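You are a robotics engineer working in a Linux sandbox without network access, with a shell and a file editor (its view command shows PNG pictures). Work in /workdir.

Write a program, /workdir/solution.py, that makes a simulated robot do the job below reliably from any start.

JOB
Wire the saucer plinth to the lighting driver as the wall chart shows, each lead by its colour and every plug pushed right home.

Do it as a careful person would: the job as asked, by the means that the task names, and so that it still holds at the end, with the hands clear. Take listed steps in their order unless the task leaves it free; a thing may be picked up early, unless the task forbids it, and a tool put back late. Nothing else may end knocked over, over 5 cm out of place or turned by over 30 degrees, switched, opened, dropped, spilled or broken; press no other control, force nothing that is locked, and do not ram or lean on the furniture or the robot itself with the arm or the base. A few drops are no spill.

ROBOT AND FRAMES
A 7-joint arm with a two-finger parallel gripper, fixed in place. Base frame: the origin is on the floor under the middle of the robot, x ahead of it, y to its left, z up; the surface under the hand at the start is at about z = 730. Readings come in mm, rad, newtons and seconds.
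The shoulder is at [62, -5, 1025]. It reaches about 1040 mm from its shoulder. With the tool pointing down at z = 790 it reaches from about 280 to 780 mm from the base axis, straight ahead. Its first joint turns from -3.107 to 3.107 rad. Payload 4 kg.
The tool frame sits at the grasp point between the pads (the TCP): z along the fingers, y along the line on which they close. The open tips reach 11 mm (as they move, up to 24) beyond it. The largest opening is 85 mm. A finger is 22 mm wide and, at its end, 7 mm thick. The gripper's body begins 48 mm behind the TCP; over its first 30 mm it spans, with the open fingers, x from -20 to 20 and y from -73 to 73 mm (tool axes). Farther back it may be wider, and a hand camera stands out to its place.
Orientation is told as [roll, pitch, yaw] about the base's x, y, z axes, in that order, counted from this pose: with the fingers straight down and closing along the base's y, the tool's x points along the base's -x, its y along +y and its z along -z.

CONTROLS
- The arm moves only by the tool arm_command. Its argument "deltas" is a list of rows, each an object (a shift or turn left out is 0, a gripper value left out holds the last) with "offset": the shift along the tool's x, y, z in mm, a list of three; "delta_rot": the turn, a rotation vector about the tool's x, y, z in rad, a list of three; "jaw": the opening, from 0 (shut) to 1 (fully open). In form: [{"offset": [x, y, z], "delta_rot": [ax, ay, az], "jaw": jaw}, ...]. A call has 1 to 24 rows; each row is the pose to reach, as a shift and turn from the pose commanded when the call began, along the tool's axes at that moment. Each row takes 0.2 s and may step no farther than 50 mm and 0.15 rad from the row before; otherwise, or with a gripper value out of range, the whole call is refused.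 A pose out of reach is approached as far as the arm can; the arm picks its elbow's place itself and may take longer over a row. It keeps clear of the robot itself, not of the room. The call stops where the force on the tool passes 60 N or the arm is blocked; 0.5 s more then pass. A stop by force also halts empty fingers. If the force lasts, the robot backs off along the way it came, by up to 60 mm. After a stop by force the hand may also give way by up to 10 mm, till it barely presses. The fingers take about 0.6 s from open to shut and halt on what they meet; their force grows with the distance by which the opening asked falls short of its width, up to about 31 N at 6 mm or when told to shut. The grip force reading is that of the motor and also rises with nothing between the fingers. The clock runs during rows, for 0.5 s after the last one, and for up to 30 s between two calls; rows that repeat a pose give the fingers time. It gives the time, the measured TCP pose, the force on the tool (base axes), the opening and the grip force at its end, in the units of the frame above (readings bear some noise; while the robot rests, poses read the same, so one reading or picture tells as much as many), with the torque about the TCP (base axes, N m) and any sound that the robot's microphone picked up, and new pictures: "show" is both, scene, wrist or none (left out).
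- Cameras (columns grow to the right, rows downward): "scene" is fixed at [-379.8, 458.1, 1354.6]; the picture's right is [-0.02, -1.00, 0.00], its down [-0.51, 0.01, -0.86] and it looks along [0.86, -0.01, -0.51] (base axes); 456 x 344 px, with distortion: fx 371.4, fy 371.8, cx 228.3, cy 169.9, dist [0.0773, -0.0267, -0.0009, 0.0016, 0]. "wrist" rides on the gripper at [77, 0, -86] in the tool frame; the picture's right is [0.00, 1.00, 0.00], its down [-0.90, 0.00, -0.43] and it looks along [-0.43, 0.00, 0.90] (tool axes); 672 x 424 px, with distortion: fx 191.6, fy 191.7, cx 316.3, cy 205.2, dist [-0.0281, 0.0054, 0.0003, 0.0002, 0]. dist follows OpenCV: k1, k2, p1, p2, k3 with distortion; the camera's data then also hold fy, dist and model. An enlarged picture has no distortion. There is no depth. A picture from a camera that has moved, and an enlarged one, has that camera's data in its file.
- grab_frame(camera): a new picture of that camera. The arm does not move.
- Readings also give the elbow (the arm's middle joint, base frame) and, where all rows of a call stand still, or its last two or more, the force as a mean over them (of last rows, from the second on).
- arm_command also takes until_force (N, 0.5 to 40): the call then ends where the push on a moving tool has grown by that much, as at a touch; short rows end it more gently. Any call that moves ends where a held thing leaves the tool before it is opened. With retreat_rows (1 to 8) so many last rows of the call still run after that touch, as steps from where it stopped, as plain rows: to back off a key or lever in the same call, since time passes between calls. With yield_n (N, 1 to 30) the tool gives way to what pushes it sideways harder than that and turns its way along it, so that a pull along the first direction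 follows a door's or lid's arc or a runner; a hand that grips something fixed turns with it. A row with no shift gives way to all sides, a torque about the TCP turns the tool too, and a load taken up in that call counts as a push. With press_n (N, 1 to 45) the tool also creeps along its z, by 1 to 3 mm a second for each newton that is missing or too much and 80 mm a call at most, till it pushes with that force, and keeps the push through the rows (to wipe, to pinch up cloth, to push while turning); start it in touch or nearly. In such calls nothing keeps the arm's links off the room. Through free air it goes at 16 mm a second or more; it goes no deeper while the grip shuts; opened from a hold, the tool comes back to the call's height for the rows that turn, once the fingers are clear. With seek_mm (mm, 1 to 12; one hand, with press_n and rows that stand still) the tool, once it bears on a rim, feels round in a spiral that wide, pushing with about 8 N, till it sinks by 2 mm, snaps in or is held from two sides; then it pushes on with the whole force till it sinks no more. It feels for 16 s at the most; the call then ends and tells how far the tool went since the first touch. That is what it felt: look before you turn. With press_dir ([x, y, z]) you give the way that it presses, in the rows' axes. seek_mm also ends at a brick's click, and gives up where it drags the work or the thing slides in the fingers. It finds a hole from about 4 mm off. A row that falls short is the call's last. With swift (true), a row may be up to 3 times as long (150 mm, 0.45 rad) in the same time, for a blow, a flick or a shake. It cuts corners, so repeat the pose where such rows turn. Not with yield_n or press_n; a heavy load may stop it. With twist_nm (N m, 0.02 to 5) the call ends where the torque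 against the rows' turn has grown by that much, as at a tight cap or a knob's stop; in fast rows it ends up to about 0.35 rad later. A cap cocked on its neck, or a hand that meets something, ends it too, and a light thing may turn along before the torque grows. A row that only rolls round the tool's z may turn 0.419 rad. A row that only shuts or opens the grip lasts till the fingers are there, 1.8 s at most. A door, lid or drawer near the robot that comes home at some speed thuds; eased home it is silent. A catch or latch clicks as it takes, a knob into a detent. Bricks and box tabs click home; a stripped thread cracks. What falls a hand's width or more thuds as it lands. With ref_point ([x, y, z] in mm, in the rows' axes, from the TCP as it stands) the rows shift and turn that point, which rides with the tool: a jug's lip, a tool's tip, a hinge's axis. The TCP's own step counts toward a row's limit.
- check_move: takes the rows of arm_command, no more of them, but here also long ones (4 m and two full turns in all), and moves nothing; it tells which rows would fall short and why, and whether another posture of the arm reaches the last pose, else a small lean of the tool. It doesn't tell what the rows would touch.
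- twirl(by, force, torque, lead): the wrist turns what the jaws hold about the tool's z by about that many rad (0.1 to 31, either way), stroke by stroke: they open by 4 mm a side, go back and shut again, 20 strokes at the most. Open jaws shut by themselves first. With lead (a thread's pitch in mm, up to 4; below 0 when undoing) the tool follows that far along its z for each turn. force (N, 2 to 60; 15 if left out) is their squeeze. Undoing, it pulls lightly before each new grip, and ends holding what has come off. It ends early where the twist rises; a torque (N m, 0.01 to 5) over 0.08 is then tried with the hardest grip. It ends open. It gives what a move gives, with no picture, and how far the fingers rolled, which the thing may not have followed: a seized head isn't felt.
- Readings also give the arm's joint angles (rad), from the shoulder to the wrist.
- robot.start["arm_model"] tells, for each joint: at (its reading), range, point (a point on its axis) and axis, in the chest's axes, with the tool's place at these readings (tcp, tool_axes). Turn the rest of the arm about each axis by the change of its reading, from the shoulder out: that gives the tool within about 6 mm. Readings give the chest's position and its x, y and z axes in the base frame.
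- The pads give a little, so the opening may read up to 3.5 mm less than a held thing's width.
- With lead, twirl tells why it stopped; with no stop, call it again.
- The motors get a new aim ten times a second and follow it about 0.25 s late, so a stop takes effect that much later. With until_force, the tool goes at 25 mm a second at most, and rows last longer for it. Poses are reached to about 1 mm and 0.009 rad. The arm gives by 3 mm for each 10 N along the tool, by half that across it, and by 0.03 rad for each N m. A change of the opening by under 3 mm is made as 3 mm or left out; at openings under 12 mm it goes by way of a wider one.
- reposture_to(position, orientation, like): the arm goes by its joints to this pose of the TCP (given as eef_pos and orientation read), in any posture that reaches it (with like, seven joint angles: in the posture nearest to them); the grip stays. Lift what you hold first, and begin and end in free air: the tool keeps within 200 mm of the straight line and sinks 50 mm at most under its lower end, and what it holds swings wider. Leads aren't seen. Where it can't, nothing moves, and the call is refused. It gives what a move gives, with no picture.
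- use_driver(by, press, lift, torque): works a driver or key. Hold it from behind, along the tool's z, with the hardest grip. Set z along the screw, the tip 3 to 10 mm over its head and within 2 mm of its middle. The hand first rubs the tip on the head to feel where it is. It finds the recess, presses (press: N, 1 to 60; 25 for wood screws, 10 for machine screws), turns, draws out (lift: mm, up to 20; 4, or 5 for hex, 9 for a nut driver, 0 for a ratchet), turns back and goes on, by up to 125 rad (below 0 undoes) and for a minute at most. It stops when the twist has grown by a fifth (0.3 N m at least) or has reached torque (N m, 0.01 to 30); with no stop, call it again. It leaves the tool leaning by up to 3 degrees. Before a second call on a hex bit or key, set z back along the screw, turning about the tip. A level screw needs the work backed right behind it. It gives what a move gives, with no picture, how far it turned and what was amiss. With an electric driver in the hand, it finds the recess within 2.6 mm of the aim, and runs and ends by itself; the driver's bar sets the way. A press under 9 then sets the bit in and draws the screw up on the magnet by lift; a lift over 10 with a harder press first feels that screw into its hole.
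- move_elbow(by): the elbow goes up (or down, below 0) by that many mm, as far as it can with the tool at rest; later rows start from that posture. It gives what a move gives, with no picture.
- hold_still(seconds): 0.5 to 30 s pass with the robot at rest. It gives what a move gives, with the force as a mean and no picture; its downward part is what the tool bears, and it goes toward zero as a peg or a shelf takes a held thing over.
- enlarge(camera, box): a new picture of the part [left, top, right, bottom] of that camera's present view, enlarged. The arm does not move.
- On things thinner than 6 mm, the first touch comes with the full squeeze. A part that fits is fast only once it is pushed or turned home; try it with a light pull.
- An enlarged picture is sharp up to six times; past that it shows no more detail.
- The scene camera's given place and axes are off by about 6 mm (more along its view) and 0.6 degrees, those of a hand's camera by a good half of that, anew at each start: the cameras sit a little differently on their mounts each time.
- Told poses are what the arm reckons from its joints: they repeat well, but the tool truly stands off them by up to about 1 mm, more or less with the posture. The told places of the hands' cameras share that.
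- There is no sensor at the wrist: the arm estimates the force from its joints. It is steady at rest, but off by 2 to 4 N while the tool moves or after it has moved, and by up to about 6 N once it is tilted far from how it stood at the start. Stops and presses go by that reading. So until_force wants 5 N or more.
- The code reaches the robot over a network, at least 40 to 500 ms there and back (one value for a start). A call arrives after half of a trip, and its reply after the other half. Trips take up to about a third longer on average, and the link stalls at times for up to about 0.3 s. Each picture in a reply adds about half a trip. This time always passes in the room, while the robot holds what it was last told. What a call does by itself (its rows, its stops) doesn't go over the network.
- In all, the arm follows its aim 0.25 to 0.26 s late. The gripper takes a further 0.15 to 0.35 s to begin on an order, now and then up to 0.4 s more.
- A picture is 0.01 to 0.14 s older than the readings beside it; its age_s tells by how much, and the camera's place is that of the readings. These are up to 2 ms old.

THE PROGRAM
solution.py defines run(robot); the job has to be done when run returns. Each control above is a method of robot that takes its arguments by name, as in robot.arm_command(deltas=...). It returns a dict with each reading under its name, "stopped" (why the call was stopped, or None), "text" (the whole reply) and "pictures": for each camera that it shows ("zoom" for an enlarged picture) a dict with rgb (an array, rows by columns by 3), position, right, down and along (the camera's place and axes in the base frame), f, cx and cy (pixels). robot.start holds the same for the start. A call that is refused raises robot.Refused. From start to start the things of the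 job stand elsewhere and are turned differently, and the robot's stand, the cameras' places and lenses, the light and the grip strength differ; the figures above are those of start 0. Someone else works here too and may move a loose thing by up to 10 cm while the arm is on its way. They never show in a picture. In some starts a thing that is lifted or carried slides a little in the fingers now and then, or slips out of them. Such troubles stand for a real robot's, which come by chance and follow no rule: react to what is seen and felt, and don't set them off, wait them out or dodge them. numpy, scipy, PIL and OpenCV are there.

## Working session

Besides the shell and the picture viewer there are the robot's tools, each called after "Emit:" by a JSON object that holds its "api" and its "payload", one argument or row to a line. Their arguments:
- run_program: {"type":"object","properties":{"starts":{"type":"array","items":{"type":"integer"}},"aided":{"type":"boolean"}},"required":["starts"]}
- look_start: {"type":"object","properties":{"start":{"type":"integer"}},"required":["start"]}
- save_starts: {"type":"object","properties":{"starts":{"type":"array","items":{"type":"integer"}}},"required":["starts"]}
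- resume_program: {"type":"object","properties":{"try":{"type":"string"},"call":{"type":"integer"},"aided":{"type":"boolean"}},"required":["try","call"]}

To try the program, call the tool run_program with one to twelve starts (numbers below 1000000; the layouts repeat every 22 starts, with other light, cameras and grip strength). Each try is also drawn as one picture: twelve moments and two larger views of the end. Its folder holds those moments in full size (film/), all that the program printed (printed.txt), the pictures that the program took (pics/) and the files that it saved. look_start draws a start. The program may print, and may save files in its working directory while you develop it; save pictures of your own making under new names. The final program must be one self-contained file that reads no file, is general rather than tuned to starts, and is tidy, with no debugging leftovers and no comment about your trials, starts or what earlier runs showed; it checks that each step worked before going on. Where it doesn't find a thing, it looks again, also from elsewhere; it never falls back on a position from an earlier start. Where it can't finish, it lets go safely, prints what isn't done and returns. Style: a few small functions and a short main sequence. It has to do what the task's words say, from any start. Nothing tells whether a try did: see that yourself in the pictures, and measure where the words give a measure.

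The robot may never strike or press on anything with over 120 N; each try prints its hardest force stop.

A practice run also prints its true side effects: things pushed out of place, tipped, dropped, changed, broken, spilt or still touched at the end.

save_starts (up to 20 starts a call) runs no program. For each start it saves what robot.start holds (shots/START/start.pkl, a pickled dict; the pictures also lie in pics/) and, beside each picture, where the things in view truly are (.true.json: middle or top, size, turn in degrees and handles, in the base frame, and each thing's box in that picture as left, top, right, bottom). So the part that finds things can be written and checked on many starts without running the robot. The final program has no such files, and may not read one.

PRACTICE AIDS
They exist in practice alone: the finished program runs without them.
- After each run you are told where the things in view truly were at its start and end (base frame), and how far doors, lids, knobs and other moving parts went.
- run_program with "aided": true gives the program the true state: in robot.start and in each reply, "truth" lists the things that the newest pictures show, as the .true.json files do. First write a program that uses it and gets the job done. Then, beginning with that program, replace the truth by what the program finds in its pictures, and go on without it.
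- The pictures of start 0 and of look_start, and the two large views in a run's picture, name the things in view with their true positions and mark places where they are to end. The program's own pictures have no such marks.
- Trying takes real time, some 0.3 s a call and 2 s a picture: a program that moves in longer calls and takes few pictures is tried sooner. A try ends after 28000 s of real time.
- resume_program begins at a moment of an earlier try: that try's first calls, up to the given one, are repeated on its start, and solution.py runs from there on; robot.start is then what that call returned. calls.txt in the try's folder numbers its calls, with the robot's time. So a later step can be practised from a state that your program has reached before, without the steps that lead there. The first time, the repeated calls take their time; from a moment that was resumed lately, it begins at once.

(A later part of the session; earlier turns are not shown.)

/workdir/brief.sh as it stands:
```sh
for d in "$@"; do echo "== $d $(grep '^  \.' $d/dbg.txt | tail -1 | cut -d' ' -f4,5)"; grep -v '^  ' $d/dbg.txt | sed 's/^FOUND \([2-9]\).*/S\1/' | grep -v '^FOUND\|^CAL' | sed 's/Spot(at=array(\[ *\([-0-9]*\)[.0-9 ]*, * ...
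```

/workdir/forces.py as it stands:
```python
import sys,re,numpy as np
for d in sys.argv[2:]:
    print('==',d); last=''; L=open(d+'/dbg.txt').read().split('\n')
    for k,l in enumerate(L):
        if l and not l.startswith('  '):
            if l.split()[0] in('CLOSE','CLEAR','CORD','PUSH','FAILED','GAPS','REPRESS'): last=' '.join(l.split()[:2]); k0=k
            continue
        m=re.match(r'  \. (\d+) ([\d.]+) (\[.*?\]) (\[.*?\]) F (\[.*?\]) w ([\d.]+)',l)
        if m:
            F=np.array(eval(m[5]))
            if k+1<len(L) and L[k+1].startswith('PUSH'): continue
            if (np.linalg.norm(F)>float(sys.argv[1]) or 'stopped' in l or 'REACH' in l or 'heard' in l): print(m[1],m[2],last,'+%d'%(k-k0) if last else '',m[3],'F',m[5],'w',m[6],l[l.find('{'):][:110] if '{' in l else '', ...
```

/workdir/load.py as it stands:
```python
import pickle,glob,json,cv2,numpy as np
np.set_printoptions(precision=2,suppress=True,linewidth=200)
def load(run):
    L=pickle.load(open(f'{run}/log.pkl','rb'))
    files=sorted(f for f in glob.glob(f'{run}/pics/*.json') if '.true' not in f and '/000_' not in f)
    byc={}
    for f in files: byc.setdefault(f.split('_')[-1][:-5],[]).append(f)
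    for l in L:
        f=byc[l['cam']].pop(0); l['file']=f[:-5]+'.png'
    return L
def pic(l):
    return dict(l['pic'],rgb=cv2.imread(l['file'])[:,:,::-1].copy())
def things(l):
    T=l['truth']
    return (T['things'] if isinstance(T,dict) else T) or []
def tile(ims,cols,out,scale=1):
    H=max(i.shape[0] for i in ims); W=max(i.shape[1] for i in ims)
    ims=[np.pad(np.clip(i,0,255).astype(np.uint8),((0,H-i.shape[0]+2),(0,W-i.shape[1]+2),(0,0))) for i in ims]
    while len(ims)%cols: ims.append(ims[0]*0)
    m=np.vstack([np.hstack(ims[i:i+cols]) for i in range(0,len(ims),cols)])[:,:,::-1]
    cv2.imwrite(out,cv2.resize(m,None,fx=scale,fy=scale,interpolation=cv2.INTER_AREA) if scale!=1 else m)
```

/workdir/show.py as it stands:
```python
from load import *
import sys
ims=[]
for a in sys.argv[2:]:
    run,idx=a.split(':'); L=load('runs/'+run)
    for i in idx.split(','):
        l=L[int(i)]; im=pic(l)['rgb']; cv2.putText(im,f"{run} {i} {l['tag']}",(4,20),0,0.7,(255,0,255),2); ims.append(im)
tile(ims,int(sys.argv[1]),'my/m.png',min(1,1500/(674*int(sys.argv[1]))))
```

Emit:
{"api": "run_program", "payload": {
  "starts": [117,115,123,126]
}}

```text
start 117: the program ran to its end; ended at 2253 s after 1289 calls; force stops 0; side effects: none; picture: runs/015_start117/film.png
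truly, at the start (base frame, mm): green lead middle [398.0, 471.0, 733.0]; green plug middle [519.0, 444.0, 736.0], turned -111.0 degrees; green plug middle [505.0, 407.0, 736.0], turned -111.0 degrees; red lead middle [354.0, 366.0, 733.0]; red plug middle [478.0, 364.0, 736.0], turned -100.0 degrees; red plug middle [471.0, 325.0, 736.0], turned -100.0 degrees; white lead middle [321.0, 290.0, 732.0]; white plug middle [444.0, 271.0, 736.0], turned -108.0 degrees; white plug middle [432.0, 233.0, 736.0], turned -108.0 degrees; blue lead middle [358.0, 110.0, 733.0]; blue plug middle [487.0, 140.0, 736.0], turned -84.0 degrees; blue plug middle [474.0, 102.0, 736.0], turned -84.0 degrees; yellow lead middle [389.0, 53.0, 733.0]; yellow plug middle [512.0, 41.0, 736.0], turned -103.0 degrees; yellow plug middle [503.0, 2.0, 736.0], turned -103.0 degrees; spacer middle [425.0, -160.0, 743.0], turned -90.0 degrees
truly, at the end (base frame, mm): green lead middle [466.0, 172.0, 746.0]; green plug middle [551.0, 305.0, 756.0], turned -90.0 degrees; green plug middle [551.0, 11.0, 756.0], turned -90.0 degrees; red lead middle [464.0, 277.0, 742.0]; red plug middle [551.0, 419.0, 756.0], turned -90.0 degrees; red plug middle [550.0, 126.0, 756.0], turned -92.0 degrees; white lead middle [450.0, 166.0, 743.0]; white plug middle [551.0, 267.0, 756.0], turned -90.0 degrees; white plug middle [550.0, 87.0, 756.0], turned -90.0 degrees; blue lead middle [476.0, 205.0, 745.0]; blue plug middle [551.0, 381.0, 756.0], turned -88.0 degrees; blue plug middle [551.0, 50.0, 756.0], turned -92.0 degrees; yellow lead middle [485.0, 351.0, 744.0]; yellow plug middle [491.0, 226.0, 739.0], turned 177.0 degrees; yellow plug middle [475.0, 257.0, 744.0], turned -168.0 degrees
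Not done: the yellow plug is not seen home in the driver.
Not done: the green plug is not seen home in the driver.
Not done: the white plug is not seen home in the driver.
Not done: the yellow plug is not seen home in the plinth.

start 115: the program ran to its end; ended at 510 s after 253 calls; force stops 0; side effects: none; picture: runs/015_start115/film.png
truly, at the start (base frame, mm): green lead middle [27.0, 599.0, 733.0]; green plug middle [75.0, 717.0, 736.0], turned -31.0 degrees; green plug middle [106.0, 692.0, 736.0], turned -30.0 degrees; red lead middle [44.0, 514.0, 733.0]; red plug middle [116.0, 616.0, 736.0], turned -42.0 degrees; red plug middle [142.0, 588.0, 736.0], turned -49.0 degrees; white lead middle [149.0, 417.0, 732.0]; white plug middle [184.0, 537.0, 736.0], turned -25.0 degrees; white plug middle [220.0, 520.0, 736.0], turned -25.0 degrees; blue lead middle [268.0, 349.0, 734.0]; blue plug middle [307.0, 468.0, 736.0], turned -27.0 degrees; blue plug middle [342.0, 448.0, 736.0], turned -28.0 degrees; yellow lead middle [337.0, 310.0, 734.0]; yellow plug middle [435.0, 385.0, 736.0], turned -61.0 degrees; yellow plug middle [455.0, 351.0, 736.0], turned -61.0 degrees; rover middle [-221.0, 660.0, 746.0], turned -37.0 degrees
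truly, at the end (base frame, mm): green lead middle [247.0, 486.0, 744.0]; green plug middle [210.0, 641.0, 756.0], turned -44.0 degrees; green plug middle [417.0, 433.0, 756.0], turned -47.0 degrees; red lead middle [174.0, 551.0, 743.0]; red plug middle [129.0, 721.0, 756.0], turned -44.0 degrees; red plug middle [337.0, 514.0, 756.0], turned -45.0 degrees; white lead middle [216.0, 478.0, 739.0]; white plug middle [236.0, 614.0, 756.0], turned -45.0 degrees; white plug middle [364.0, 487.0, 756.0], turned -45.0 degrees; blue lead middle [227.0, 522.0, 743.0]; blue plug middle [156.0, 694.0, 756.0], turned -44.0 degrees; blue plug middle [390.0, 460.0, 756.0], turned -46.0 degrees; yellow lead middle [220.0, 518.0, 754.0]; yellow plug middle [183.0, 667.0, 756.0], turned 167.0 degrees; yellow plug middle [310.0, 540.0, 756.0], turned -45.0 degrees
All five leads are wired and every plug is home.

start 123: the program ran to its end; ended at 567 s after 295 calls; force stops 0; side effects: none; picture: runs/015_start123/film.png
truly, at the start (base frame, mm): green lead middle [333.0, 513.0, 733.0]; green plug middle [457.0, 502.0, 736.0], turned -104.0 degrees; green plug middle [447.0, 464.0, 736.0], turned -104.0 degrees; red lead middle [355.0, 303.0, 733.0]; red plug middle [465.0, 362.0, 736.0], turned -69.0 degrees; red plug middle [476.0, 324.0, 736.0], turned -74.0 degrees; white lead middle [330.0, 258.0, 733.0]; white plug middle [453.0, 265.0, 736.0], turned -91.0 degrees; white plug middle [453.0, 227.0, 736.0], turned -96.0 degrees; blue lead middle [339.0, 142.0, 732.0]; blue plug middle [462.0, 162.0, 736.0], turned -90.0 degrees; blue plug middle [462.0, 122.0, 736.0], turned -90.0 degrees; yellow lead middle [399.0, 33.0, 732.0]; yellow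 plug middle [523.0, 36.0, 736.0], turned -98.0 degrees; yellow plug middle [518.0, -3.0, 736.0], turned -98.0 degrees
truly, at the end (base frame, mm): green lead middle [457.0, 208.0, 744.0]; green plug middle [551.0, 355.0, 756.0], turned -90.0 degrees; green plug middle [551.0, 61.0, 755.0], turned -91.0 degrees; red lead middle [463.0, 315.0, 744.0]; red plug middle [551.0, 469.0, 756.0], turned -89.0 degrees; red plug middle [551.0, 175.0, 756.0], turned -90.0 degrees; white lead middle [437.0, 228.0, 739.0]; white plug middle [551.0, 317.0, 756.0], turned -90.0 degrees; white plug middle [551.0, 137.0, 756.0], turned -90.0 degrees; blue lead middle [480.0, 261.0, 743.0]; blue plug middle [551.0, 431.0, 756.0], turned -90.0 degrees; blue plug middle [551.0, 99.0, 756.0], turned -91.0 degrees; yellow lead middle [437.0, 298.0, 742.0]; yellow plug middle [551.0, 392.0, 756.0], turned -88.0 degrees; yellow plug middle [551.0, 213.0, 756.0], turned -90.0 degrees
All five leads are wired and every plug is home.

start 126: the program ran to its end; ended at 684 s after 303 calls; force stops 0; side effects: none; picture: runs/015_start126/film.png
truly, at the start (base frame, mm): green lead middle [44.0, 491.0, 733.0]; green plug middle [116.0, 592.0, 736.0], turned -44.0 degrees; green plug middle [144.0, 564.0, 736.0], turned -44.0 degrees; red lead middle [109.0, 448.0, 733.0]; red plug middle [216.0, 512.0, 736.0], turned -68.0 degrees; red plug middle [230.0, 475.0, 736.0], turned -68.0 degrees; white lead middle [205.0, 400.0, 732.0]; white plug middle [311.0, 465.0, 736.0], turned -67.0 degrees; white plug middle [326.0, 428.0, 736.0], turned -67.0 degrees; blue lead middle [336.0, 233.0, 732.0]; blue plug middle [344.0, 358.0, 736.0], turned -18.0 degrees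; blue plug middle [383.0, 347.0, 736.0], turned -16.0 degrees; yellow lead middle [292.0, 216.0, 734.0]; yellow plug middle [394.0, 283.0, 736.0], turned -68.0 degrees; yellow plug middle [415.0, 245.0, 737.0], turned -68.0 degrees
truly, at the end (base frame, mm): green lead middle [316.0, 400.0, 745.0]; green plug middle [280.0, 569.0, 757.0], turned -45.0 degrees; green plug middle [488.0, 362.0, 756.0], turned -46.0 degrees; red lead middle [233.0, 487.0, 745.0]; red plug middle [200.0, 651.0, 756.0], turned -44.0 degrees; red plug middle [407.0, 443.0, 756.0], turned -47.0 degrees; white lead middle [288.0, 402.0, 738.0]; white plug middle [307.0, 543.0, 756.0], turned -45.0 degrees; white plug middle [434.0, 416.0, 756.0], turned -45.0 degrees; blue lead middle [290.0, 447.0, 744.0]; blue plug middle [227.0, 623.0, 756.0], turned -43.0 degrees; blue plug middle [461.0, 389.0, 756.0], turned -46.0 degrees; yellow lead middle [238.0, 450.0, 742.0]; yellow plug middle [253.0, 597.0, 756.0], turned -44.0 degrees; yellow plug middle [380.0, 470.0, 756.0], turned -45.0 degrees
All five leads are wired and every plug is home.
```

```bash
cd /workdir; sh brief.sh runs/015_* | cut -c1-3500; python forces.py 11 runs/015_* | tail -30
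```

```text
== runs/015_start115 252 509.2
w h1.1 0.89 34.0|w h1.1 0.89 34.5|P 2.0?|PP -1.9; w h1.2 0.89 250.0|P -0.2; r h0.7 0.92 31.5|r h0.8 0.92 31.0|P -0.2; r h0.5 0.92 61.0|P 0.5; b h1.1 0.91 19.4|b h1.0 0.9 14.6|CLEAR own 57 32 46 @ 33 by 55|w6.0|b h1.2 0.89 39.4|P 0.5; b h1.0 0.92 19.4|P 1.5; S2|S3|g h1.0 0.83 33.9|g h1.0 0.7 2.9|CLEAR own 54 -11 48 @ 63 by 85|w2.9|g h1.0 0.91 26.9|P -0.4; g h2.2 0.9 9.7|CLEAR aside 46 50 51 @ 34 by 36|w1.7|g h2.2 0.89 20.3|P 0.5; y h-0.4 0.92 33.3|y h-0.2 0.93 34.4|P -0.1; y h-0.6 0.92 39.5|P -0.0
GAPS r0.5 b0.4 y0.2 g0.0 w0.2 r0.4 b0.4 y0.7 g0.2 w0.2|
== runs/015_start117 1288 2252.9
w h-0.3 0.88 35.2|w h-0.3 0.88 33.4|P 0.8; w h-0.2 0.89 68.4|P 0.2; b h0.1 0.9 30.2|b h0.1 0.72 8.7|CLEAR own 53 17 51 @ 38 by 60|w1.6|b h0.2 0.9 24.2|P 4.0?|PP -2.7; b h0.0 0.9 38.9|P -0.4; r h-0.1 0.86 8.2|CLEAR own 57 17 52 @ 33 by 55|w6.0|r h-0.1 0.92 19.7|P 4.1?|PP -1.5; r h-0.6 0.91 36.7|P -0.5; y h-0.4 0.92 35.8|y h-0.9 0.84 2.2|CLEAR aside 15 -11 22 @ 38 by 29|TAUT|w1.6|y h-0.9 0.82 13.1|CLEAR aside 9 -11 31 @ 25 by 40|LANDED [ 1.22 -0.47 12.3 ]|w15.6|y h-0.8 0.82 12.6|CLEAR aside 13 -11 27 @ 42 by 50|TAUT|w1.6|y h-0.7 0.78 7.0|CLEAR aside 7 -11 52 @ 28 by 10|TAUT|w5.6|y h-0.7 0.77 8.6|CLEAR aside 9 -11 44 @ 30 by 9|TAUT|w6.0|y h-0.7 0.76 10.9|CLEAR aside 7 -11 36 @ 30 by 8|TAUT|w0.8|y h-0.7 0.75 10.4|CLEAR aside 6 -11 50 @ 44 by 17|TAUT|w2.0|y h-0.6 0.73 8.2|CLEAR aside 13 -11 42 @ 46 by 19|TAUT|w2.0|y h-0.6 0.71 8.6|CLEAR aside 24 -11 33 @ 39 by 25|TAUT|w2.4|HOOKED [500.2  45.3 769.2] [-6.1, 0.2, 0.0]|HOOKED [517.5  47.5 803.1] [-1.1, 2.3, -3.8]|y h-0.8 0.74 5.0|CLEAR own 11 -11 -13 @ 83 by 100|TAUT|w2.4|y h-0.7 0.77 9.5|CLEAR own 10 -11 -13 @ 48 by 71|TAUT|w2.8|y h-0.8 0.84 11.0|CLEAR own -7 -11 -13 @ 107 by 100|TAUT|w2.4|g h-0.3 0.9 26.9|g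 h-0.3 0.83 2.5|CLEAR own 57 37 50 @ 33 by 55|w1.6|g h-0.1 0.91 35.0|P 0.8; g h1.0 0.76 2.9|CLEAR aside 42 5 51 @ 31 by 13|TAUT|w1.6|g h1.2 0.89 9.5|CLEAR aside 42 37 48 @ 58 by 13|LANDED [-0.46 -0.15 26.1 ]|w16.4|g h1.3 0.89 9.7|CLEAR aside 43 43 50 @ 32 by 11|w1.2|g h1.4 0.89 12.3|CLEAR nose 44 54 46 @ 16 by 25|w12.8|g h1.4 0.89 27.1|P 0.7
GAPS r1.0 b0.5 y-38.5! g0.5 w1.0 r0.0 b1.0! y-44.0! g0.3 w1.0|REPRESS red 0|P -0.7?|PP -1.9?|REPRESS yellow 0|REPRESS white 0|P -0.2?|PP -2.7?|REPRESS blue 1|P -1.5?|PP -2.4?|REPRESS yellow 1|REPRESS white 1|P -1.2?|PP -3.0?|y h-0.6 0.92 15.3|CLEAR own 56 55 50 @ 38 by 61|w2.0|y h-0.7 0.94 13.5|CLEAR own 32 -11 2 @ 157 by 100|TAUT|w2.8|HOOKED [411.4 170.2 834.5] [3.2, 1.1, -0.8]|y h-0.5 0.59 6.0|CLEAR own 24 -11 22 @ 137 by 100|TAUT|w2.4|HOOKED [407.3 173.7 823. ] [1.9, 0.9, 0.3]|y h-0.6 0.8 9.9|CLEAR aside 34 -11 40 @ 35 by 34|w1.6|HOOKED [498.2  68.8 791. ] [-0.6, 0.3, 2.1]|HOOKED [512.6  70.6 798.2] [-0.2, 1.7, -1.8]|y h-0.6 0.8 9.9|CLEAR own 53 -11 6 @ 73 by 95|TAUT|w2.8|y h-0.3 0.88 7.1|CLEAR own 54 17 46 @ 63 by 85|TAUT|w2.4|y h-0.0 0.85 4.2|CLEAR aside 46 48 50 @ 37 by 10|TAUT|w1.6|y h-0.0 0.85 2.1|CLEAR own 46 40 42 @ 138 by 87|TAUT|w1.6|y h-0.0 0.91 14.6|NOCARRY 3 12.8 [-3.6, -0.1, 0.9]|y h-0.0 0.92 13.7|CLEAR aside 48 32 51 @ 35 by 30|w1.6|y h-0.0 0.92 13.6|P 7.8?|LAID|y h0.5 0.94 17.0|P 6.3?|PP 3.9?|LAID
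GAPS r-0.5 b-0.2 y27.5! g0.0 w0.0 r0.5 b0.0 y-43.0! g0.3 w0.5|REPRESS yellow 0|REPRESS yellow 1|y h-1.3 0.92 250.0|y h0.6 0.93 17.5|CLEAR aside 10 -11 51 @ 27 by 13|LANDED [ 0.56 -0.22  8.  ]|w16.0|y h0.6 0.93 19.8|P 7.0?|PP 6.1?|LAID|y h0.6 0.93 20.1|P 6.9?|PP 6.4?|LAID|y h0.5 0.93 20.3|P 5.4?|PP 4.5?|LAID|y h0.5 0.93 19.8|P 7.2?|LAID|y h0.5 0.93 20.9|P 6.8?|PP 5.7?|LAID|y h0.5 0.94 22.5|P 6.3?|PP 5.9?|LAID|y h0.5 0.93 21.2|P 6.6?|PP 6.2?|LAID|y h0.5 0.93 21.4|P 7.0?|PP 5.9?|LAID|y h0.5 0.93 21.4|P 6.2?|PP 4.0?|LAID|y h1.0 0.92 15.3|CLEAR own 45 -11 38 @ 70 by 93|w1.2|S2|S3|S4|S5|S6|S7|S8|S9|y h1.0 0.68 7.0|CLEAR aside 20 10 48 @ 46 by 5|TAUT|w1.6
GAPS r0.5 b1.0 y-38.5! g0.8 w0.5 r0.5 b-0.0 y-44.0! g0.2 w0.5|REPRESS blue 0|P -1.4?|PP -3.4?|REPRESS yellow 0|REPRESS yellow 1|S2|S3|S2|S3|S4|y h-1.2 0.92 65.1|y h1.0 0.69 7.2|CLEAR aside 19 14 48 @ 37 by 5|TAUT|w1.2|S2|S3|y h1.0 0.73 7.7|CLEAR aside 19 15 48 @ 50 by 13|TAUT|w1.6|S2|S3|y h1.0 0.74 8.2|CLEAR aside 16 13 40 @ 53 by 13|TAUT|w1.6|S2|S3|y h1.0 0.74 8.4|CLEAR aside 17 21 40 @ 34 by 5|TAUT|w0.8|S2|S3|y h1.0 0.75 7.4|CLEAR aside 16 22 31 @ 49 by 7|TAUT|w1.2|S2|S3|y h1.0 0.75 7.5|CLEAR aside 17 17 25 @ 50 by 13|TAUT|w1.2|S2|S3|y h1.0 0.74 8.2|CLEAR aside 14 21 27 @ 32 by 5|TAUT|w1.6|S2|S3|y h1.0 0.76 7.7|CLEAR nose 14 21 20 @ 8 by 16|w13.6|y h0.8 0.84 11.0|CLEAR own 18 13 15 @ 108 by 100|TAUT|w2.0|HOOKED [447.  158.4 822.1] [1.0, -0.6, 0.9]|y h-0.9 0.94 12.4|CLEAR own 52 50 50 @ 80 by 100|w2.8|y h-1.5 0.91 11.2|CLEAR nose 47 56 52 @ 8 by 13|w12.8
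GAPS r0.0 b0.5 y-38.5! g1.3 w1.0 r0.5 b0.3 y-43.0! g0.5 w0.5|REPRESS yellow 0|REPRESS green 0|P -1.2?|PP -1.7?|REPRESS white 0|P -1.2?|PP -2.2?|REPRESS yellow 1|
== runs/015_start123 294 566.4
w h-0.1 0.88 33.2|w h-0.0 0.89 32.4|P 1.1; w h0.0 0.89 250.0|P 1.0; r h0.6 0.89 8.5|CLEAR aside 39 44 51 @ 32 by 13|TAUT|w5.5|r h0.4 0.91 38.0|P 2.3?|PP -0.7; r h0.0 0.92 24.7|P 0.8; b h0.0 0.74 5.3|CLEAR own 55 21 51 @ 53 by 75|w2.9|b h0.0 0.89 32.9|P 0.4; b h0.0 0.91 16.4|CLEAR own 57 31 52 @ 33 by 55|w1.7|b h0.8 0.88 30.8|P 2.4?|PP 0.3; y h-0.1 0.92 35.1|y h-0.1 0.92 33.2|P -0.0; y h-1.1 0.92 46.7|P 0.1; g h-0.2 0.91 33.8|g h-0.2 0.91 34.9|P 0.1; g h1.3 0.89 11.3|CLEAR aside 36 51 51 @ 36 by 42|w1.2|g h1.5 0.89 32.6|P 2.2?|PP -2.1
GAPS r0.5 b-0.0 y0.8 g0.5 w1.5 r1.0 b0.5 y0.5 g0.5 w1.0|REPRESS white 0|P -0.4?|PP -1.0?|REPRESS red 1|P -0.4?|PP -1.5?|REPRESS white 1|P -1.2?|PP -2.1?
GAPS r1.0 b0.5 y1.0 g0.5 w0.5 r0.5 b-0.0 y0.2 g0.2 w-0.5|
== runs/015_start126 302 683.7
w h0.3 0.88 34.6|w h0.3 0.89 33.4|P -0.9; w h0.3 0.89 56.1|P 0.0; r h0.3 0.89 12.0|CLEAR own 55 49 50 @ 53 by 75|w3.0|r h0.4 0.92 42.5|P -1.3; r h-0.0 0.91 50.1|P -0.7; b h1.2 0.89 18.9|b h1.2 0.89 34.4|P -0.1; b h1.2 0.9 19.2|P -1.3; y h0.1 0.92 32.7|y h0.0 0.92 32.6|P 0.6; y h-0.6 0.92 250.0|P -1.7; g h0.7 0.9 50.8|g h0.4 0.87 10.9|CLEAR own 56 41 51 @ 38 by 60|w1.5|g h0.5 0.9 18.5|CLEAR own 57 18 52 @ 33 by 55|w5.9|g h0.5 0.91 250.0|P -0.8; g h2.0 0.82 6.0|CLEAR aside -10 36 51 @ 35 by 50|w1.1|g h2.1 0.88 17.8|CLEAR nose 38 56 52 @ 8 by 19|w12.9|g h2.2 0.89 26.3|P -0.2
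GAPS r0.2 b0.4 y0.5 g0.5 w0.2 r0.7 b0.4 y0.9 g0.5 w0.9|REPRESS yellow 1|P 0.4?|PP -5.1?|REPRESS white 1|P -1.0?|PP -3.2?
GAPS r0.5 b0.5 y0.9 g0.7 w0.4 r0.9 b0.0 y0.4 g0.4 w0.0|
353 622.1 CLEAR own +5 [457.8, 128.3, 756.2] F [1.5, -1.6, 2.3] w 2.4 {'stopped': 'stopped in row 2: the force on the tool changed by as much as was aske', 'stopped in row 2': 'the 
404 724.6 CLEAR aside +5 [505.0, 410.4, 766.9] F [1.3, 1.9, -3.1] w 1.6 {'stopped': 'stopped in row 2: the force on the tool changed by as much as was aske', 'stopped in row 2': 'the 
415 740.6 CLEAR aside +2 [518.2, 421.5, 782.5] F [-4.5, -3.1, 10.4] w 16.4  
416 741.8 CLEAR aside +3 [517.9, 421.8, 781.1] F [-1.2, 0.4, 2.4] w 16.4 {'stopped': 'stopped in row 2: the force on the tool changed by as much as was aske', 'stopped in row 2': 'the 
546 973.2 CLEAR own +5 [401.0, 178.0, 758.3] F [0.6, 0.4, 1.2] w 2.8 {'stopped': 'stopped in row 3: the force on the tool changed by as much as was aske', 'stopped in row 3': 'the 
549 980.0 CORD 2.8 +2 [411.4, 170.2, 834.5] F [3.2, 1.1, -0.8] w 22.8 {'stopped': 'stopped in row 7: the force on the tool changed by as much as was aske', 'stopped in row 7': 'the 
565 1006.9 CLEAR own +5 [398.9, 181.0, 758.2] F [2.1, -0.2, 1.9] w 2.4 {'stopped': 'stopped in row 3: the force on the tool changed by as much as was aske', 'stopped in row 3': 'the 
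568 1013.3 CORD 2.4 +2 [407.3, 173.7, 823.0] F [1.9, 0.9, 0.3] w 23.2 {'stopped': 'stopped in row 6: the force on the tool changed by as much as was aske', 'stopped in row 6': 'the 
588 1046.9 CORD 1.6 +2 [498.2, 68.8, 791.0] F [-0.6, 0.3, 2.1] w 22.8 {'stopped': 'stopped in row 3: the force on the tool changed by as much as was aske', 'stopped in row 3': 'the 
591 1051.3 CORD 1.6 +6 [512.6, 70.6, 798.2] F [-0.2, 1.7, -1.8] w 0.8 {'stopped': 'stopped in row 2: the force on the tool changed by as much as was aske', 'stopped in row 2': 'the 
605 1075.7 CLEAR own +5 [398.0, 174.1, 764.4] F [2.0, -0.3, 2.6] w 2.8 {'stopped': 'stopped in row 7: the force on the tool changed by as much as was aske', 'stopped in row 7': 'the 
621 1101.5 CLEAR own +5 [399.3, 163.8, 761.4] F [2.1, 0.4, 2.5] w 2.4 {'stopped': 'stopped in row 5: the force on the tool changed by as much as was aske', 'stopped in row 5': 'the 
637 1125.4 CLEAR aside +5 [510.7, 129.1, 761.1] F [0.8, 2.8, -2.5] w 1.6 {'stopped': 'stopped in row 2: the force on the tool changed by as much as was aske', 'stopped in row 2': 'the 
653 1152.8 CLEAR own +5 [288.1, 182.7, 763.7] F [0.1, -0.7, 1.9] w 1.6 {'stopped': 'stopped in row 6: the force on the tool changed by as much as was aske', 'stopped in row 6': 'the 
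667 1179.0 CLOSE yellow +7 [434.4, 188.7, 818.2] F [-3.6, -0.1, 0.9] w 12.8 {'stopped': 'stopped in row 2: the force on the tool changed by as much as was aske', 'stopped in row 2': 'the 
759 1345.3 CLEAR aside +3 [517.9, 376.7, 763.0] F [-1.3, -1.7, 4.3] w 16.0 {'stopped': 'stopped in row 3: the force on the tool changed by as much as was aske', 'stops so far': '1', 'st 
994 1752.1 CLEAR aside +5 [509.3, 299.4, 762.0] F [1.8, 1.7, -0.9] w 1.6 {'stopped': 'stopped in row 2: the force on the tool changed by as much as was aske', 'stops so far': '1', 'st 
1051 1846.9 CLEAR aside +5 [502.1, 299.6, 766.6] F [1.0, 1.3, -2.6] w 1.2 {'stopped': 'stopped in row 2: the force on the tool changed by as much as was aske', 'stops so far': '1', 'st 
1071 1876.7 CLEAR aside +5 [515.2, 303.6, 758.8] F [-1.4, -0.2, -0.9] w 1.6 {'stopped': 'stopped in row 2: the force on the tool changed by as much as was aske', 'stops so far': '1', 'st 
1091 1905.8 CLEAR aside +5 [516.8, 302.8, 755.0] F [-0.9, 0.6, 2.3] w 1.6 {'stopped': 'stopped in row 2: the force on the tool changed by as much as was aske', 'stops so far': '1', 'st 
1111 1936.6 CLEAR aside +5 [500.5, 302.6, 763.0] F [1.9, 0.5, -0.9] w 0.8 {'stopped': 'stopped in row 2: the force on the tool changed by as much as was aske', 'stops so far': '1', 'st 
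1131 1967.4 CLEAR aside +5 [515.0, 306.1, 756.3] F [2.3, -0.7, -1.0] w 1.2 {'stopped': 'stopped in row 2: the force on the tool changed by as much as was aske', 'stops so far': '1', 'st 
1151 1999.5 CLEAR aside +5 [515.5, 305.2, 755.4] F [-4.7, 0.5, 1.6] w 1.2 {'stopped': 'stopped in row 2: the force on the tool changed by as much as was aske', 'stops so far': '1', 'st 
1171 2030.5 CLEAR aside +5 [500.5, 300.0, 764.2] F [2.0, 0.4, -1.2] w 1.6 {'stopped': 'stopped in row 2: the force on the tool changed by as much as was aske', 'stops so far': '1', 'st 
1208 2093.7 CLEAR own +5 [437.6, 139.8, 758.5] F [-1.1, 1.6, 4.0] w 2.0 {'stopped': 'stopped in row 5: the force on the tool changed by as much as was aske', 'stops so far': '1', 'st 
1211 2100.3 CORD 2.0 +2 [447.0, 158.4, 822.1] F [1.0, -0.6, 0.9] w 22.4 {'stopped': 'stopped in row 6: the force on the tool changed by as much as was aske', 'stops so far': '1', 'st 
1229 2130.4 CLEAR own +1 [439.1, 261.8, 821.3] F [-0.8, 0.3, 3.7] w 15.6 {'heard': 'thud', 'stops so far': '1'}  
== runs/015_start123
71 125.9 CLEAR aside +5 [519.7, 315.6, 758.4] F [-1.3, -0.7, -1.5] w 5.5 {'stopped': 'stopped in row 2: the force on the tool changed by as much as was aske', 'stopped in row 2': 'the 
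== runs/015_start126
```

```bash
cd /workdir; grep -n "pic .* push\|pic .* clear\|pic .* check" runs/015_start117/dbg.txt | awk '{print $3,$5,$7}' | tr '\n' ';'; python show.py 2 015_start117:8,9,27,37,38,42
```

```text
37 push 13;55 push 17;68 clear 22;90 push 25;107 push 28;118 clear 32;140 push 35;157 push 38;170 clear 43;185 clear 46;196 clear 49;213 clear 53;229 clear 57;245 clear 61;261 clear 65;279 clear 69;295 clear 73;318 clear 77;334 clear 81;348 clear 84;366 clear 89;388 push 92;399 clear 96;413 clear 99;424 clear 102;439 clear 105;461 push 108;466 check 109;468 check 110;473 push 111;488 push 112;497 push 113;512 push 114;526 clear 119;541 clear 122;560 clear 126;579 clear 130;600 clear 133;616 clear 137;632 clear 141;648 clear 145;678 clear 150;700 push 153;720 push 157;728 check 158;730 check 159;756 clear 166;776 push 170;797 push 174;818 push 178;839 push 182;859 push 186;880 push 190;901 push 194;922 push 198;943 push 202;957 clear 206;989 clear 218;999 check 219;1001 check 220;1006 push 221;1046 clear 233;1066 clear 239;1086 clear 245;1106 clear 251;1126 clear 257;1146 clear 263;1166 clear 269;1186 clear 275;1203 clear 279;1228 clear 286;1244 clear 290;1255 check 291;1257 check 292;1268 push 293;1277 push 294;
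```

```bash
cd /workdir; python show.py 3 015_start117:9,10,22,32,39,40,43,49,69,84,150,170
```

```text
(no output)
```

View /workdir/my/m.png

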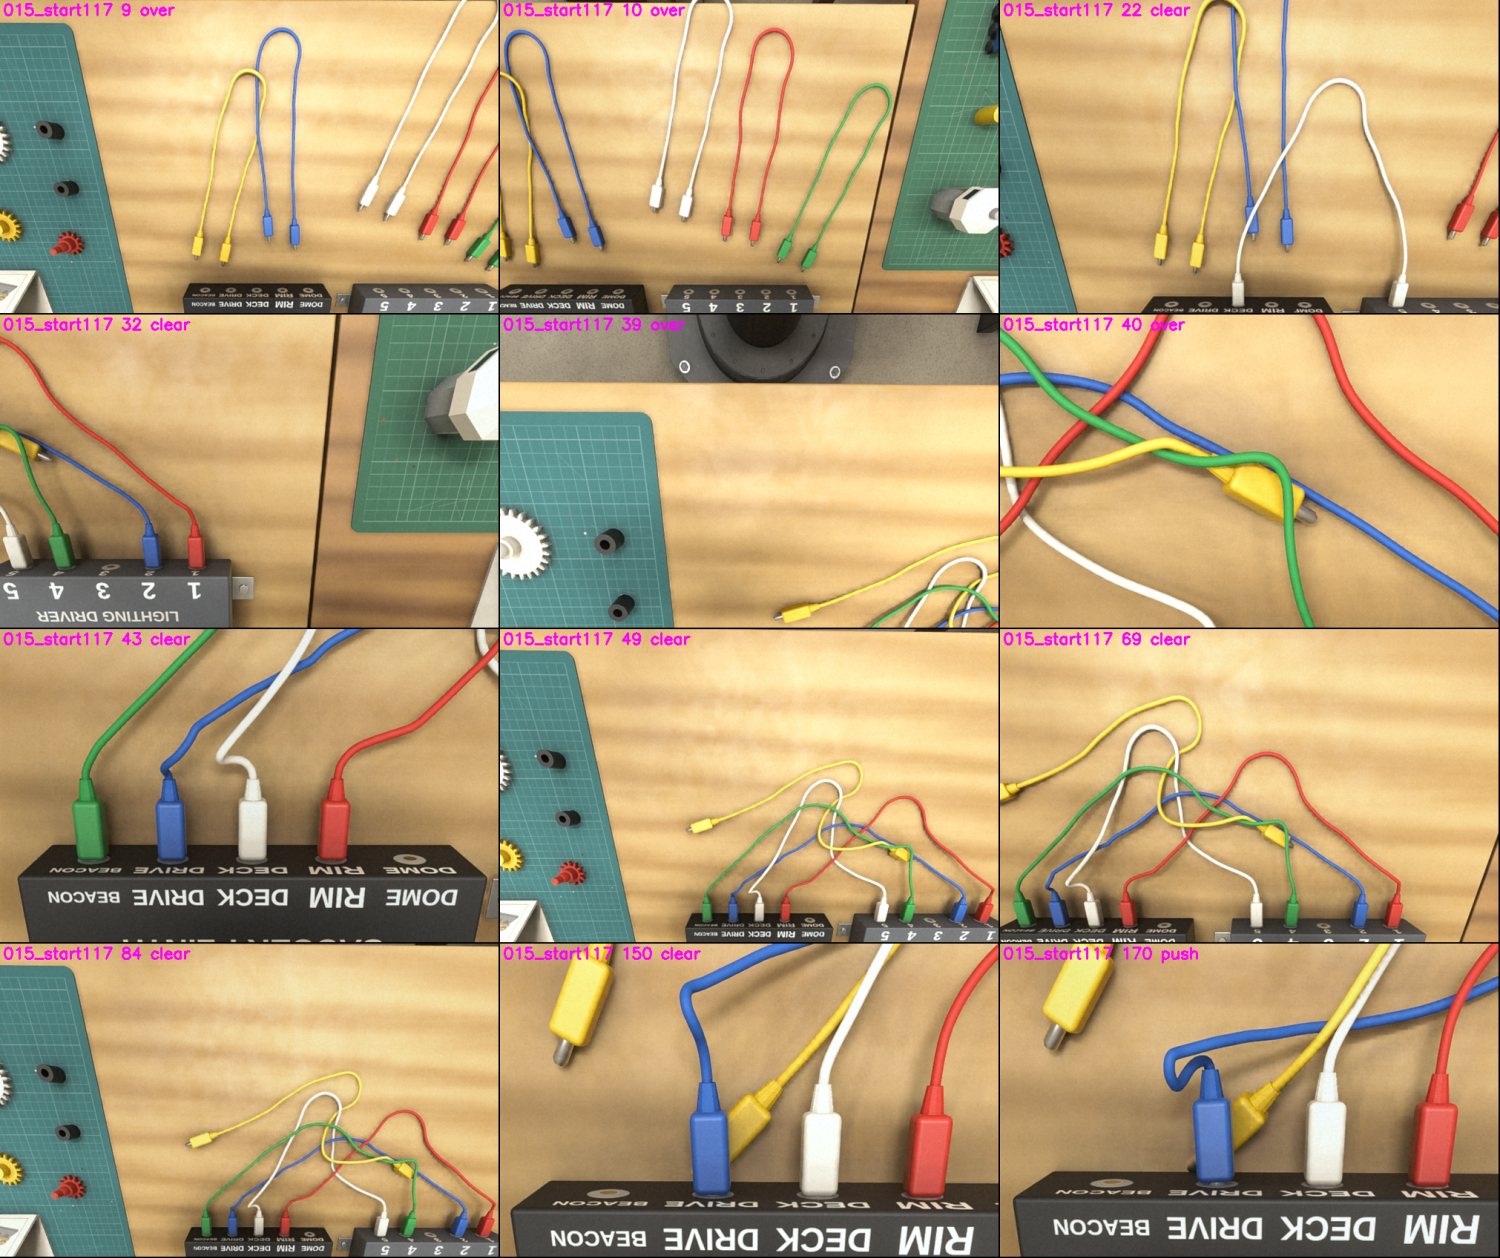

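```bash
cd /workdir; cat load.py; ls runs/015_start117/pics | head -5; ls runs/015_start117/pics | tail -3
```

```text
import pickle,glob,json,cv2,numpy as np
np.set_printoptions(precision=2,suppress=True,linewidth=200)
def load(run):
    L=pickle.load(open(f'{run}/log.pkl','rb'))
    files=sorted(f for f in glob.glob(f'{run}/pics/*.json') if '.true' not in f and '/000_' not in f)
    byc={}
    for f in files: byc.setdefault(f.split('_')[-1][:-5],[]).append(f)
    for l in L:
        f=byc[l['cam']].pop(0); l['file']=f[:-5]+'.png'
    return L
def pic(l):
    return dict(l['pic'],rgb=cv2.imread(l['file'])[:,:,::-1].copy())
def things(l):
    T=l['truth']
    return (T['things'] if isinstance(T,dict) else T) or []
def tile(ims,cols,out,scale=1):
    H=max(i.shape[0] for i in ims); W=max(i.shape[1] for i in ims)
    ims=[np.pad(np.clip(i,0,255).astype(np.uint8),((0,H-i.shape[0]+2),(0,W-i.shape[1]+2),(0,0))) for i in ims]
    while len(ims)%cols: ims.append(ims[0]*0)
    m=np.vstack([np.hstack(ims[i:i+cols]) for i in range(0,len(ims),cols)])[:,:,::-1]
    cv2.imwrite(out,cv2.resize(m,None,fx=scale,fy=scale,interpolation=cv2.INTER_AREA) if scale!=1 else m)
000_scene.json
000_scene.png
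000_wrist.json
000_wrist.png
005_zoom.json
994_zoom.png
996_zoom.json
996_zoom.png
```

```bash
cd /workdir; sed -i "s|files=sorted(f for f in glob.glob(f'{run}/pics/\*.json') if '.true' not in f and '/000_' not in f)|files=sorted((f for f in glob.glob(f'{run}/pics/*.json') if '.true' not in f and '/000_' not in f),key=lambda f:int(f.split('/')[-1].split('_')[0]))|" load.py;  python show.py 3 015_start117:22,26,29,32,39,42,43,49,69,84,150,170
```

```text
(no output)
```

View /workdir/my/m.png

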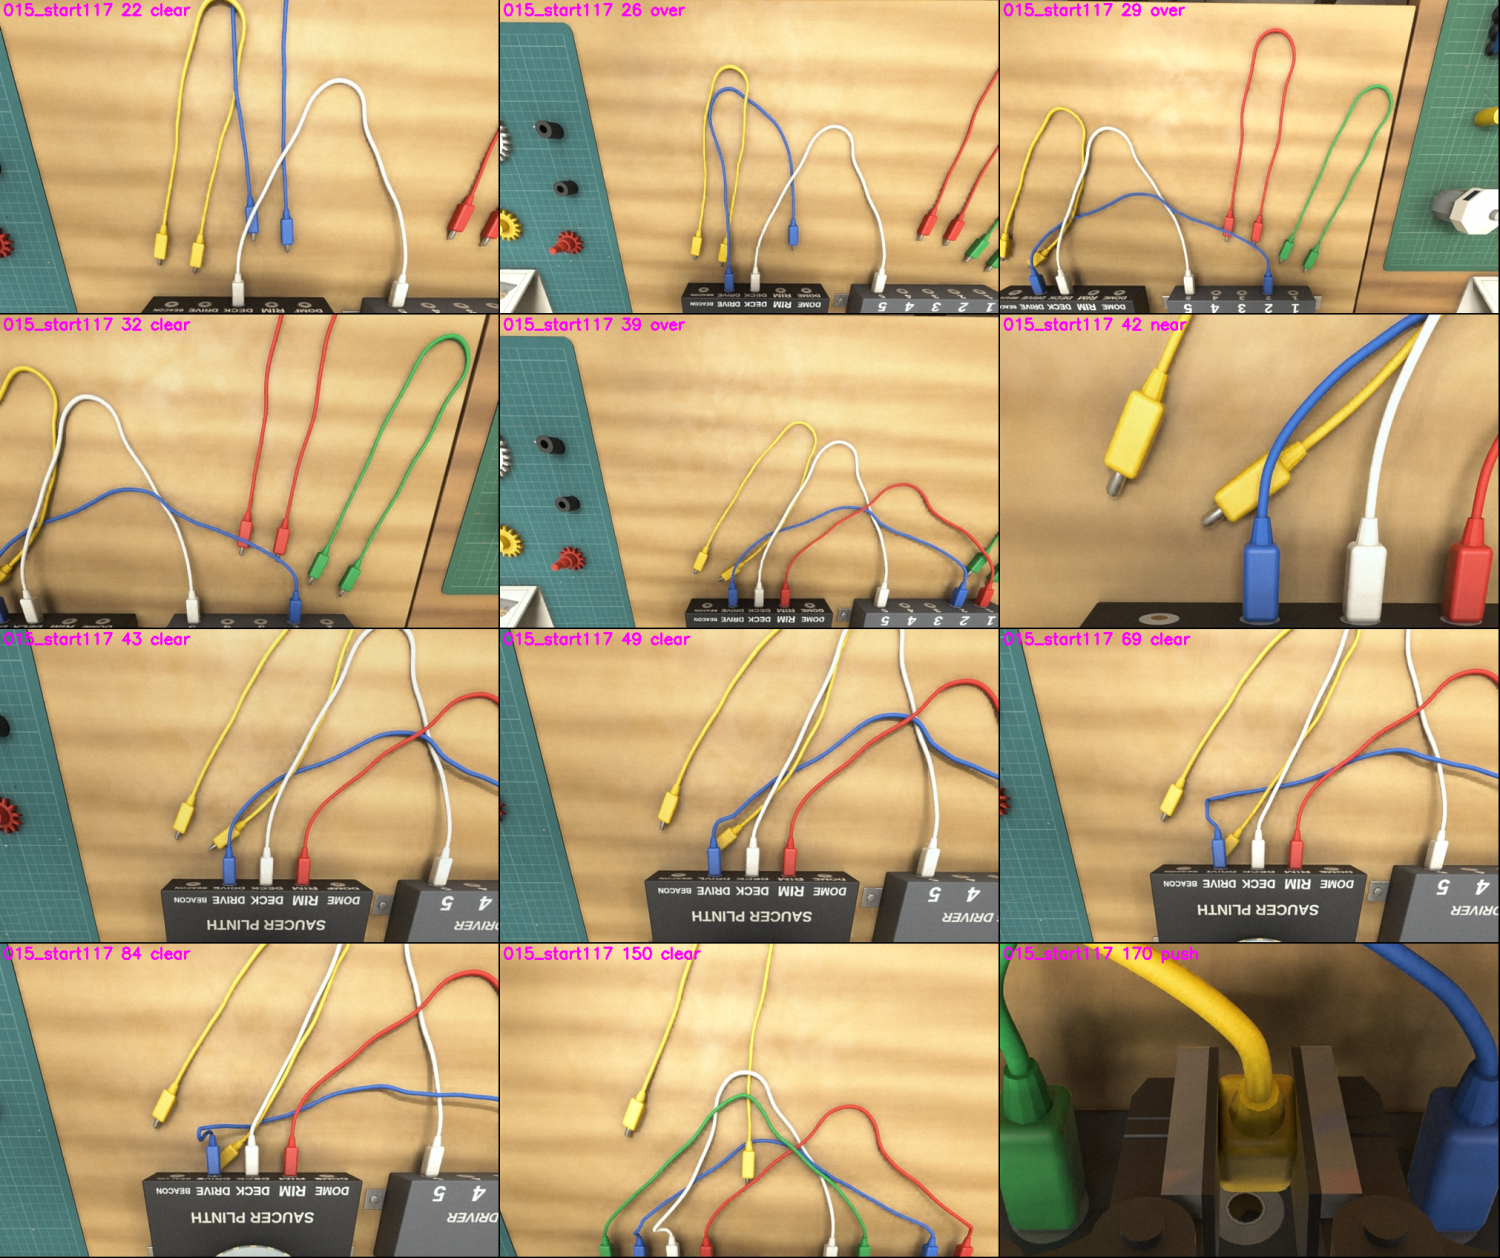

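```bash
cd /workdir; cat > lay.py <<'E'
import json,glob,numpy as np,re
rows=[]
for s in range(22):
    T={}
    for f in glob.glob(f'shots/{s}/pics/*.true.json'):
        for t in json.load(open(f))['things']:
            T[(t['name'],tuple(t['centre']))]=t
    print(s,sorted({k[0] for k in T if 'plug' not in k[0] and 'lead' not in k[0]}), sum('plug' in k[0] for k in T))
E
python lay.py | head -8; cat > lay2.py <<'E'
import glob,re,numpy as np
seen={}
for d in sorted(glob.glob('runs/0*')):
    try: L=open(d+'/dbg.txt').read()
    except: continue
    n=int(d.split('start')[1])%22
    m=re.search(r'^CAL.*rms [\d.]+ (.*)$',L,re.M); f=re.findall(r'^FOUND [01] (.*)$',L,re.M)
    if not m or len(f)<2: continue
    array=np.array
    try:
        b=eval(m[1]); F=eval(re.sub(r'np.float\d+','',f[1]))
    except Exception as e: continue
    if len(F)<5: continue
    c=(b[0][0]+b[1][0])[:2]/2; h=np.radians(b[0][1]); a=np.array([np.cos(h),np.sin(h)]); l=np.array([-a[1],a[0]])
    seen[n]=' '.join(k[0]+':'+','.join('%4d/%3d'%((p-c)@l,(c-p)@a) for p,_ in sorted(F[k][:2],key=lambda e:-e[0]@l)) for k in ('green','red','white','blue','yellow'))+' h%d d%d'%(b[0][1]+.5,c@a)
for n in sorted(seen): print('%2d'%n,seen[n])
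E
python lay2.py
```

```text
0 ['spacer'] 10
1 ['spacer'] 10
2 ['crew cabin'] 10
3 ['spacer'] 10
4 ['crew cabin'] 10
5 ['spacer'] 10
6 ['spacer'] 10
7 ['rover'] 10
 0 g: 237/117, 198/117 r: 147/ 93, 108/ 86 w:   6/ 59, -30/ 44 b:  -2/166, -40/171 y:-185/ 50,-225/ 54 h45 d714
 1 g: 150/136, 109/135 r: 174/ 47, 133/ 43 w:  30/118,  -6/126 b: -62/ 57,-103/ 53 y:-178/156,-218/148 h45 d615
 2 g: 222/ 66, 183/ 76 r:  93/ 97,  57/102 w:  17/ 77, -20/ 84 b: -78/118,-117/127 y:-183/100,-222/110 h0 d565
 3 g: 197/ 74, 158/ 79 r:  93/104,  50/102 w:   5/ 45, -26/ 61 b: -81/122,-121/122 y:-166/136,-198/130 h45 d614
 4 g: 229/ 93, 195/114 r: 130/ 60,  95/ 60 w:  14/ 84, -15/110 b: -50/176, -83/196 y:-161/105,-195/ 83 h45 d614
 5 g: 240/ 55, 199/ 51 r: 138/ 97,  99/100 w:  34/105,  -1/ 91 b:-101/ 66,-140/ 56 y:-251/ 35,-289/ 45 h45 d614
 6 g: 262/ 88, 223/ 80 r:  90/ 82,  51/ 78 w:   3/ 83, -32/ 88 b: -89/ 51,-129/ 58 y:-191/109,-228/ 90 h45 d614
 7 g: 230/ 44, 192/ 58 r: 149/ 86, 109/ 92 w:  54/119,  16/131 b: -75/ 79,-113/ 91 y:-173/ 54,-213/ 64 h1 d567
 8 g: 249/117, 212/100 r: 122/ 75,  84/ 77 w:  11/103, -25/108 b: -96/ 50,-135/ 43 y:-218/ 90,-253/109 h45 d664
 9 g: 222/108, 182/117 r: 128/101,  89/104 w:   2/105, -35/ 93 b:-106/121,-146/120 y:-195/ 77,-229/ 55 h45 d663
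10 g: 214/111, 174/112 r: 114/ 82,  75/ 90 w:   8/ 31, -29/ 46 b: -53/163, -85/153 y:-163/ 58,-204/ 57 h45 d664
11 g: 211/108, 171/103 r:  92/112,  55/ 98 w:   4/ 88, -32/ 92 b: -87/ 42,-127/ 39 y:-228/ 81,-267/ 91 h45 d665
12 g: 244/107, 205/114 r: 187/ 49, 146/ 47 w:  53/110,  14/106 b: -92/114,-130/129 y:-219/104,-258/108 h45 d615
13 g: 237/107, 199/117 r:  95/100,  58/ 88 w:   0/112, -37/112 b:-103/103,-143/103 y:-229/ 41,-269/ 47 h0 d565
14 g: 238/ 65, 198/ 63 r: 148/ 81, 109/ 87 w:  12/113, -24/ 97 b: -80/128,-117/151 y:-181/128,-217/110 h0 d564
15 g:  99/140,  58/135 r: 173/ 46, 134/ 42 w:  30/ 51,  -4/ 70 b: -49/ 63, -88/ 75 y:-169/199,-205/182 h45 d665
16 g: 221/114, 180/114 r:  94/101,  57/117 w:  -7/ 66, -43/ 81 b:-106/119,-141/ 98 y:-193/136,-236/147 h45 d615
19 g: 248/ 69, 216/ 94 r: 142/110, 107/ 90 w:  35/132,   0/130 b: -56/120, -93/103 y:-256/ -5,-293/ 11 h0 d564
```

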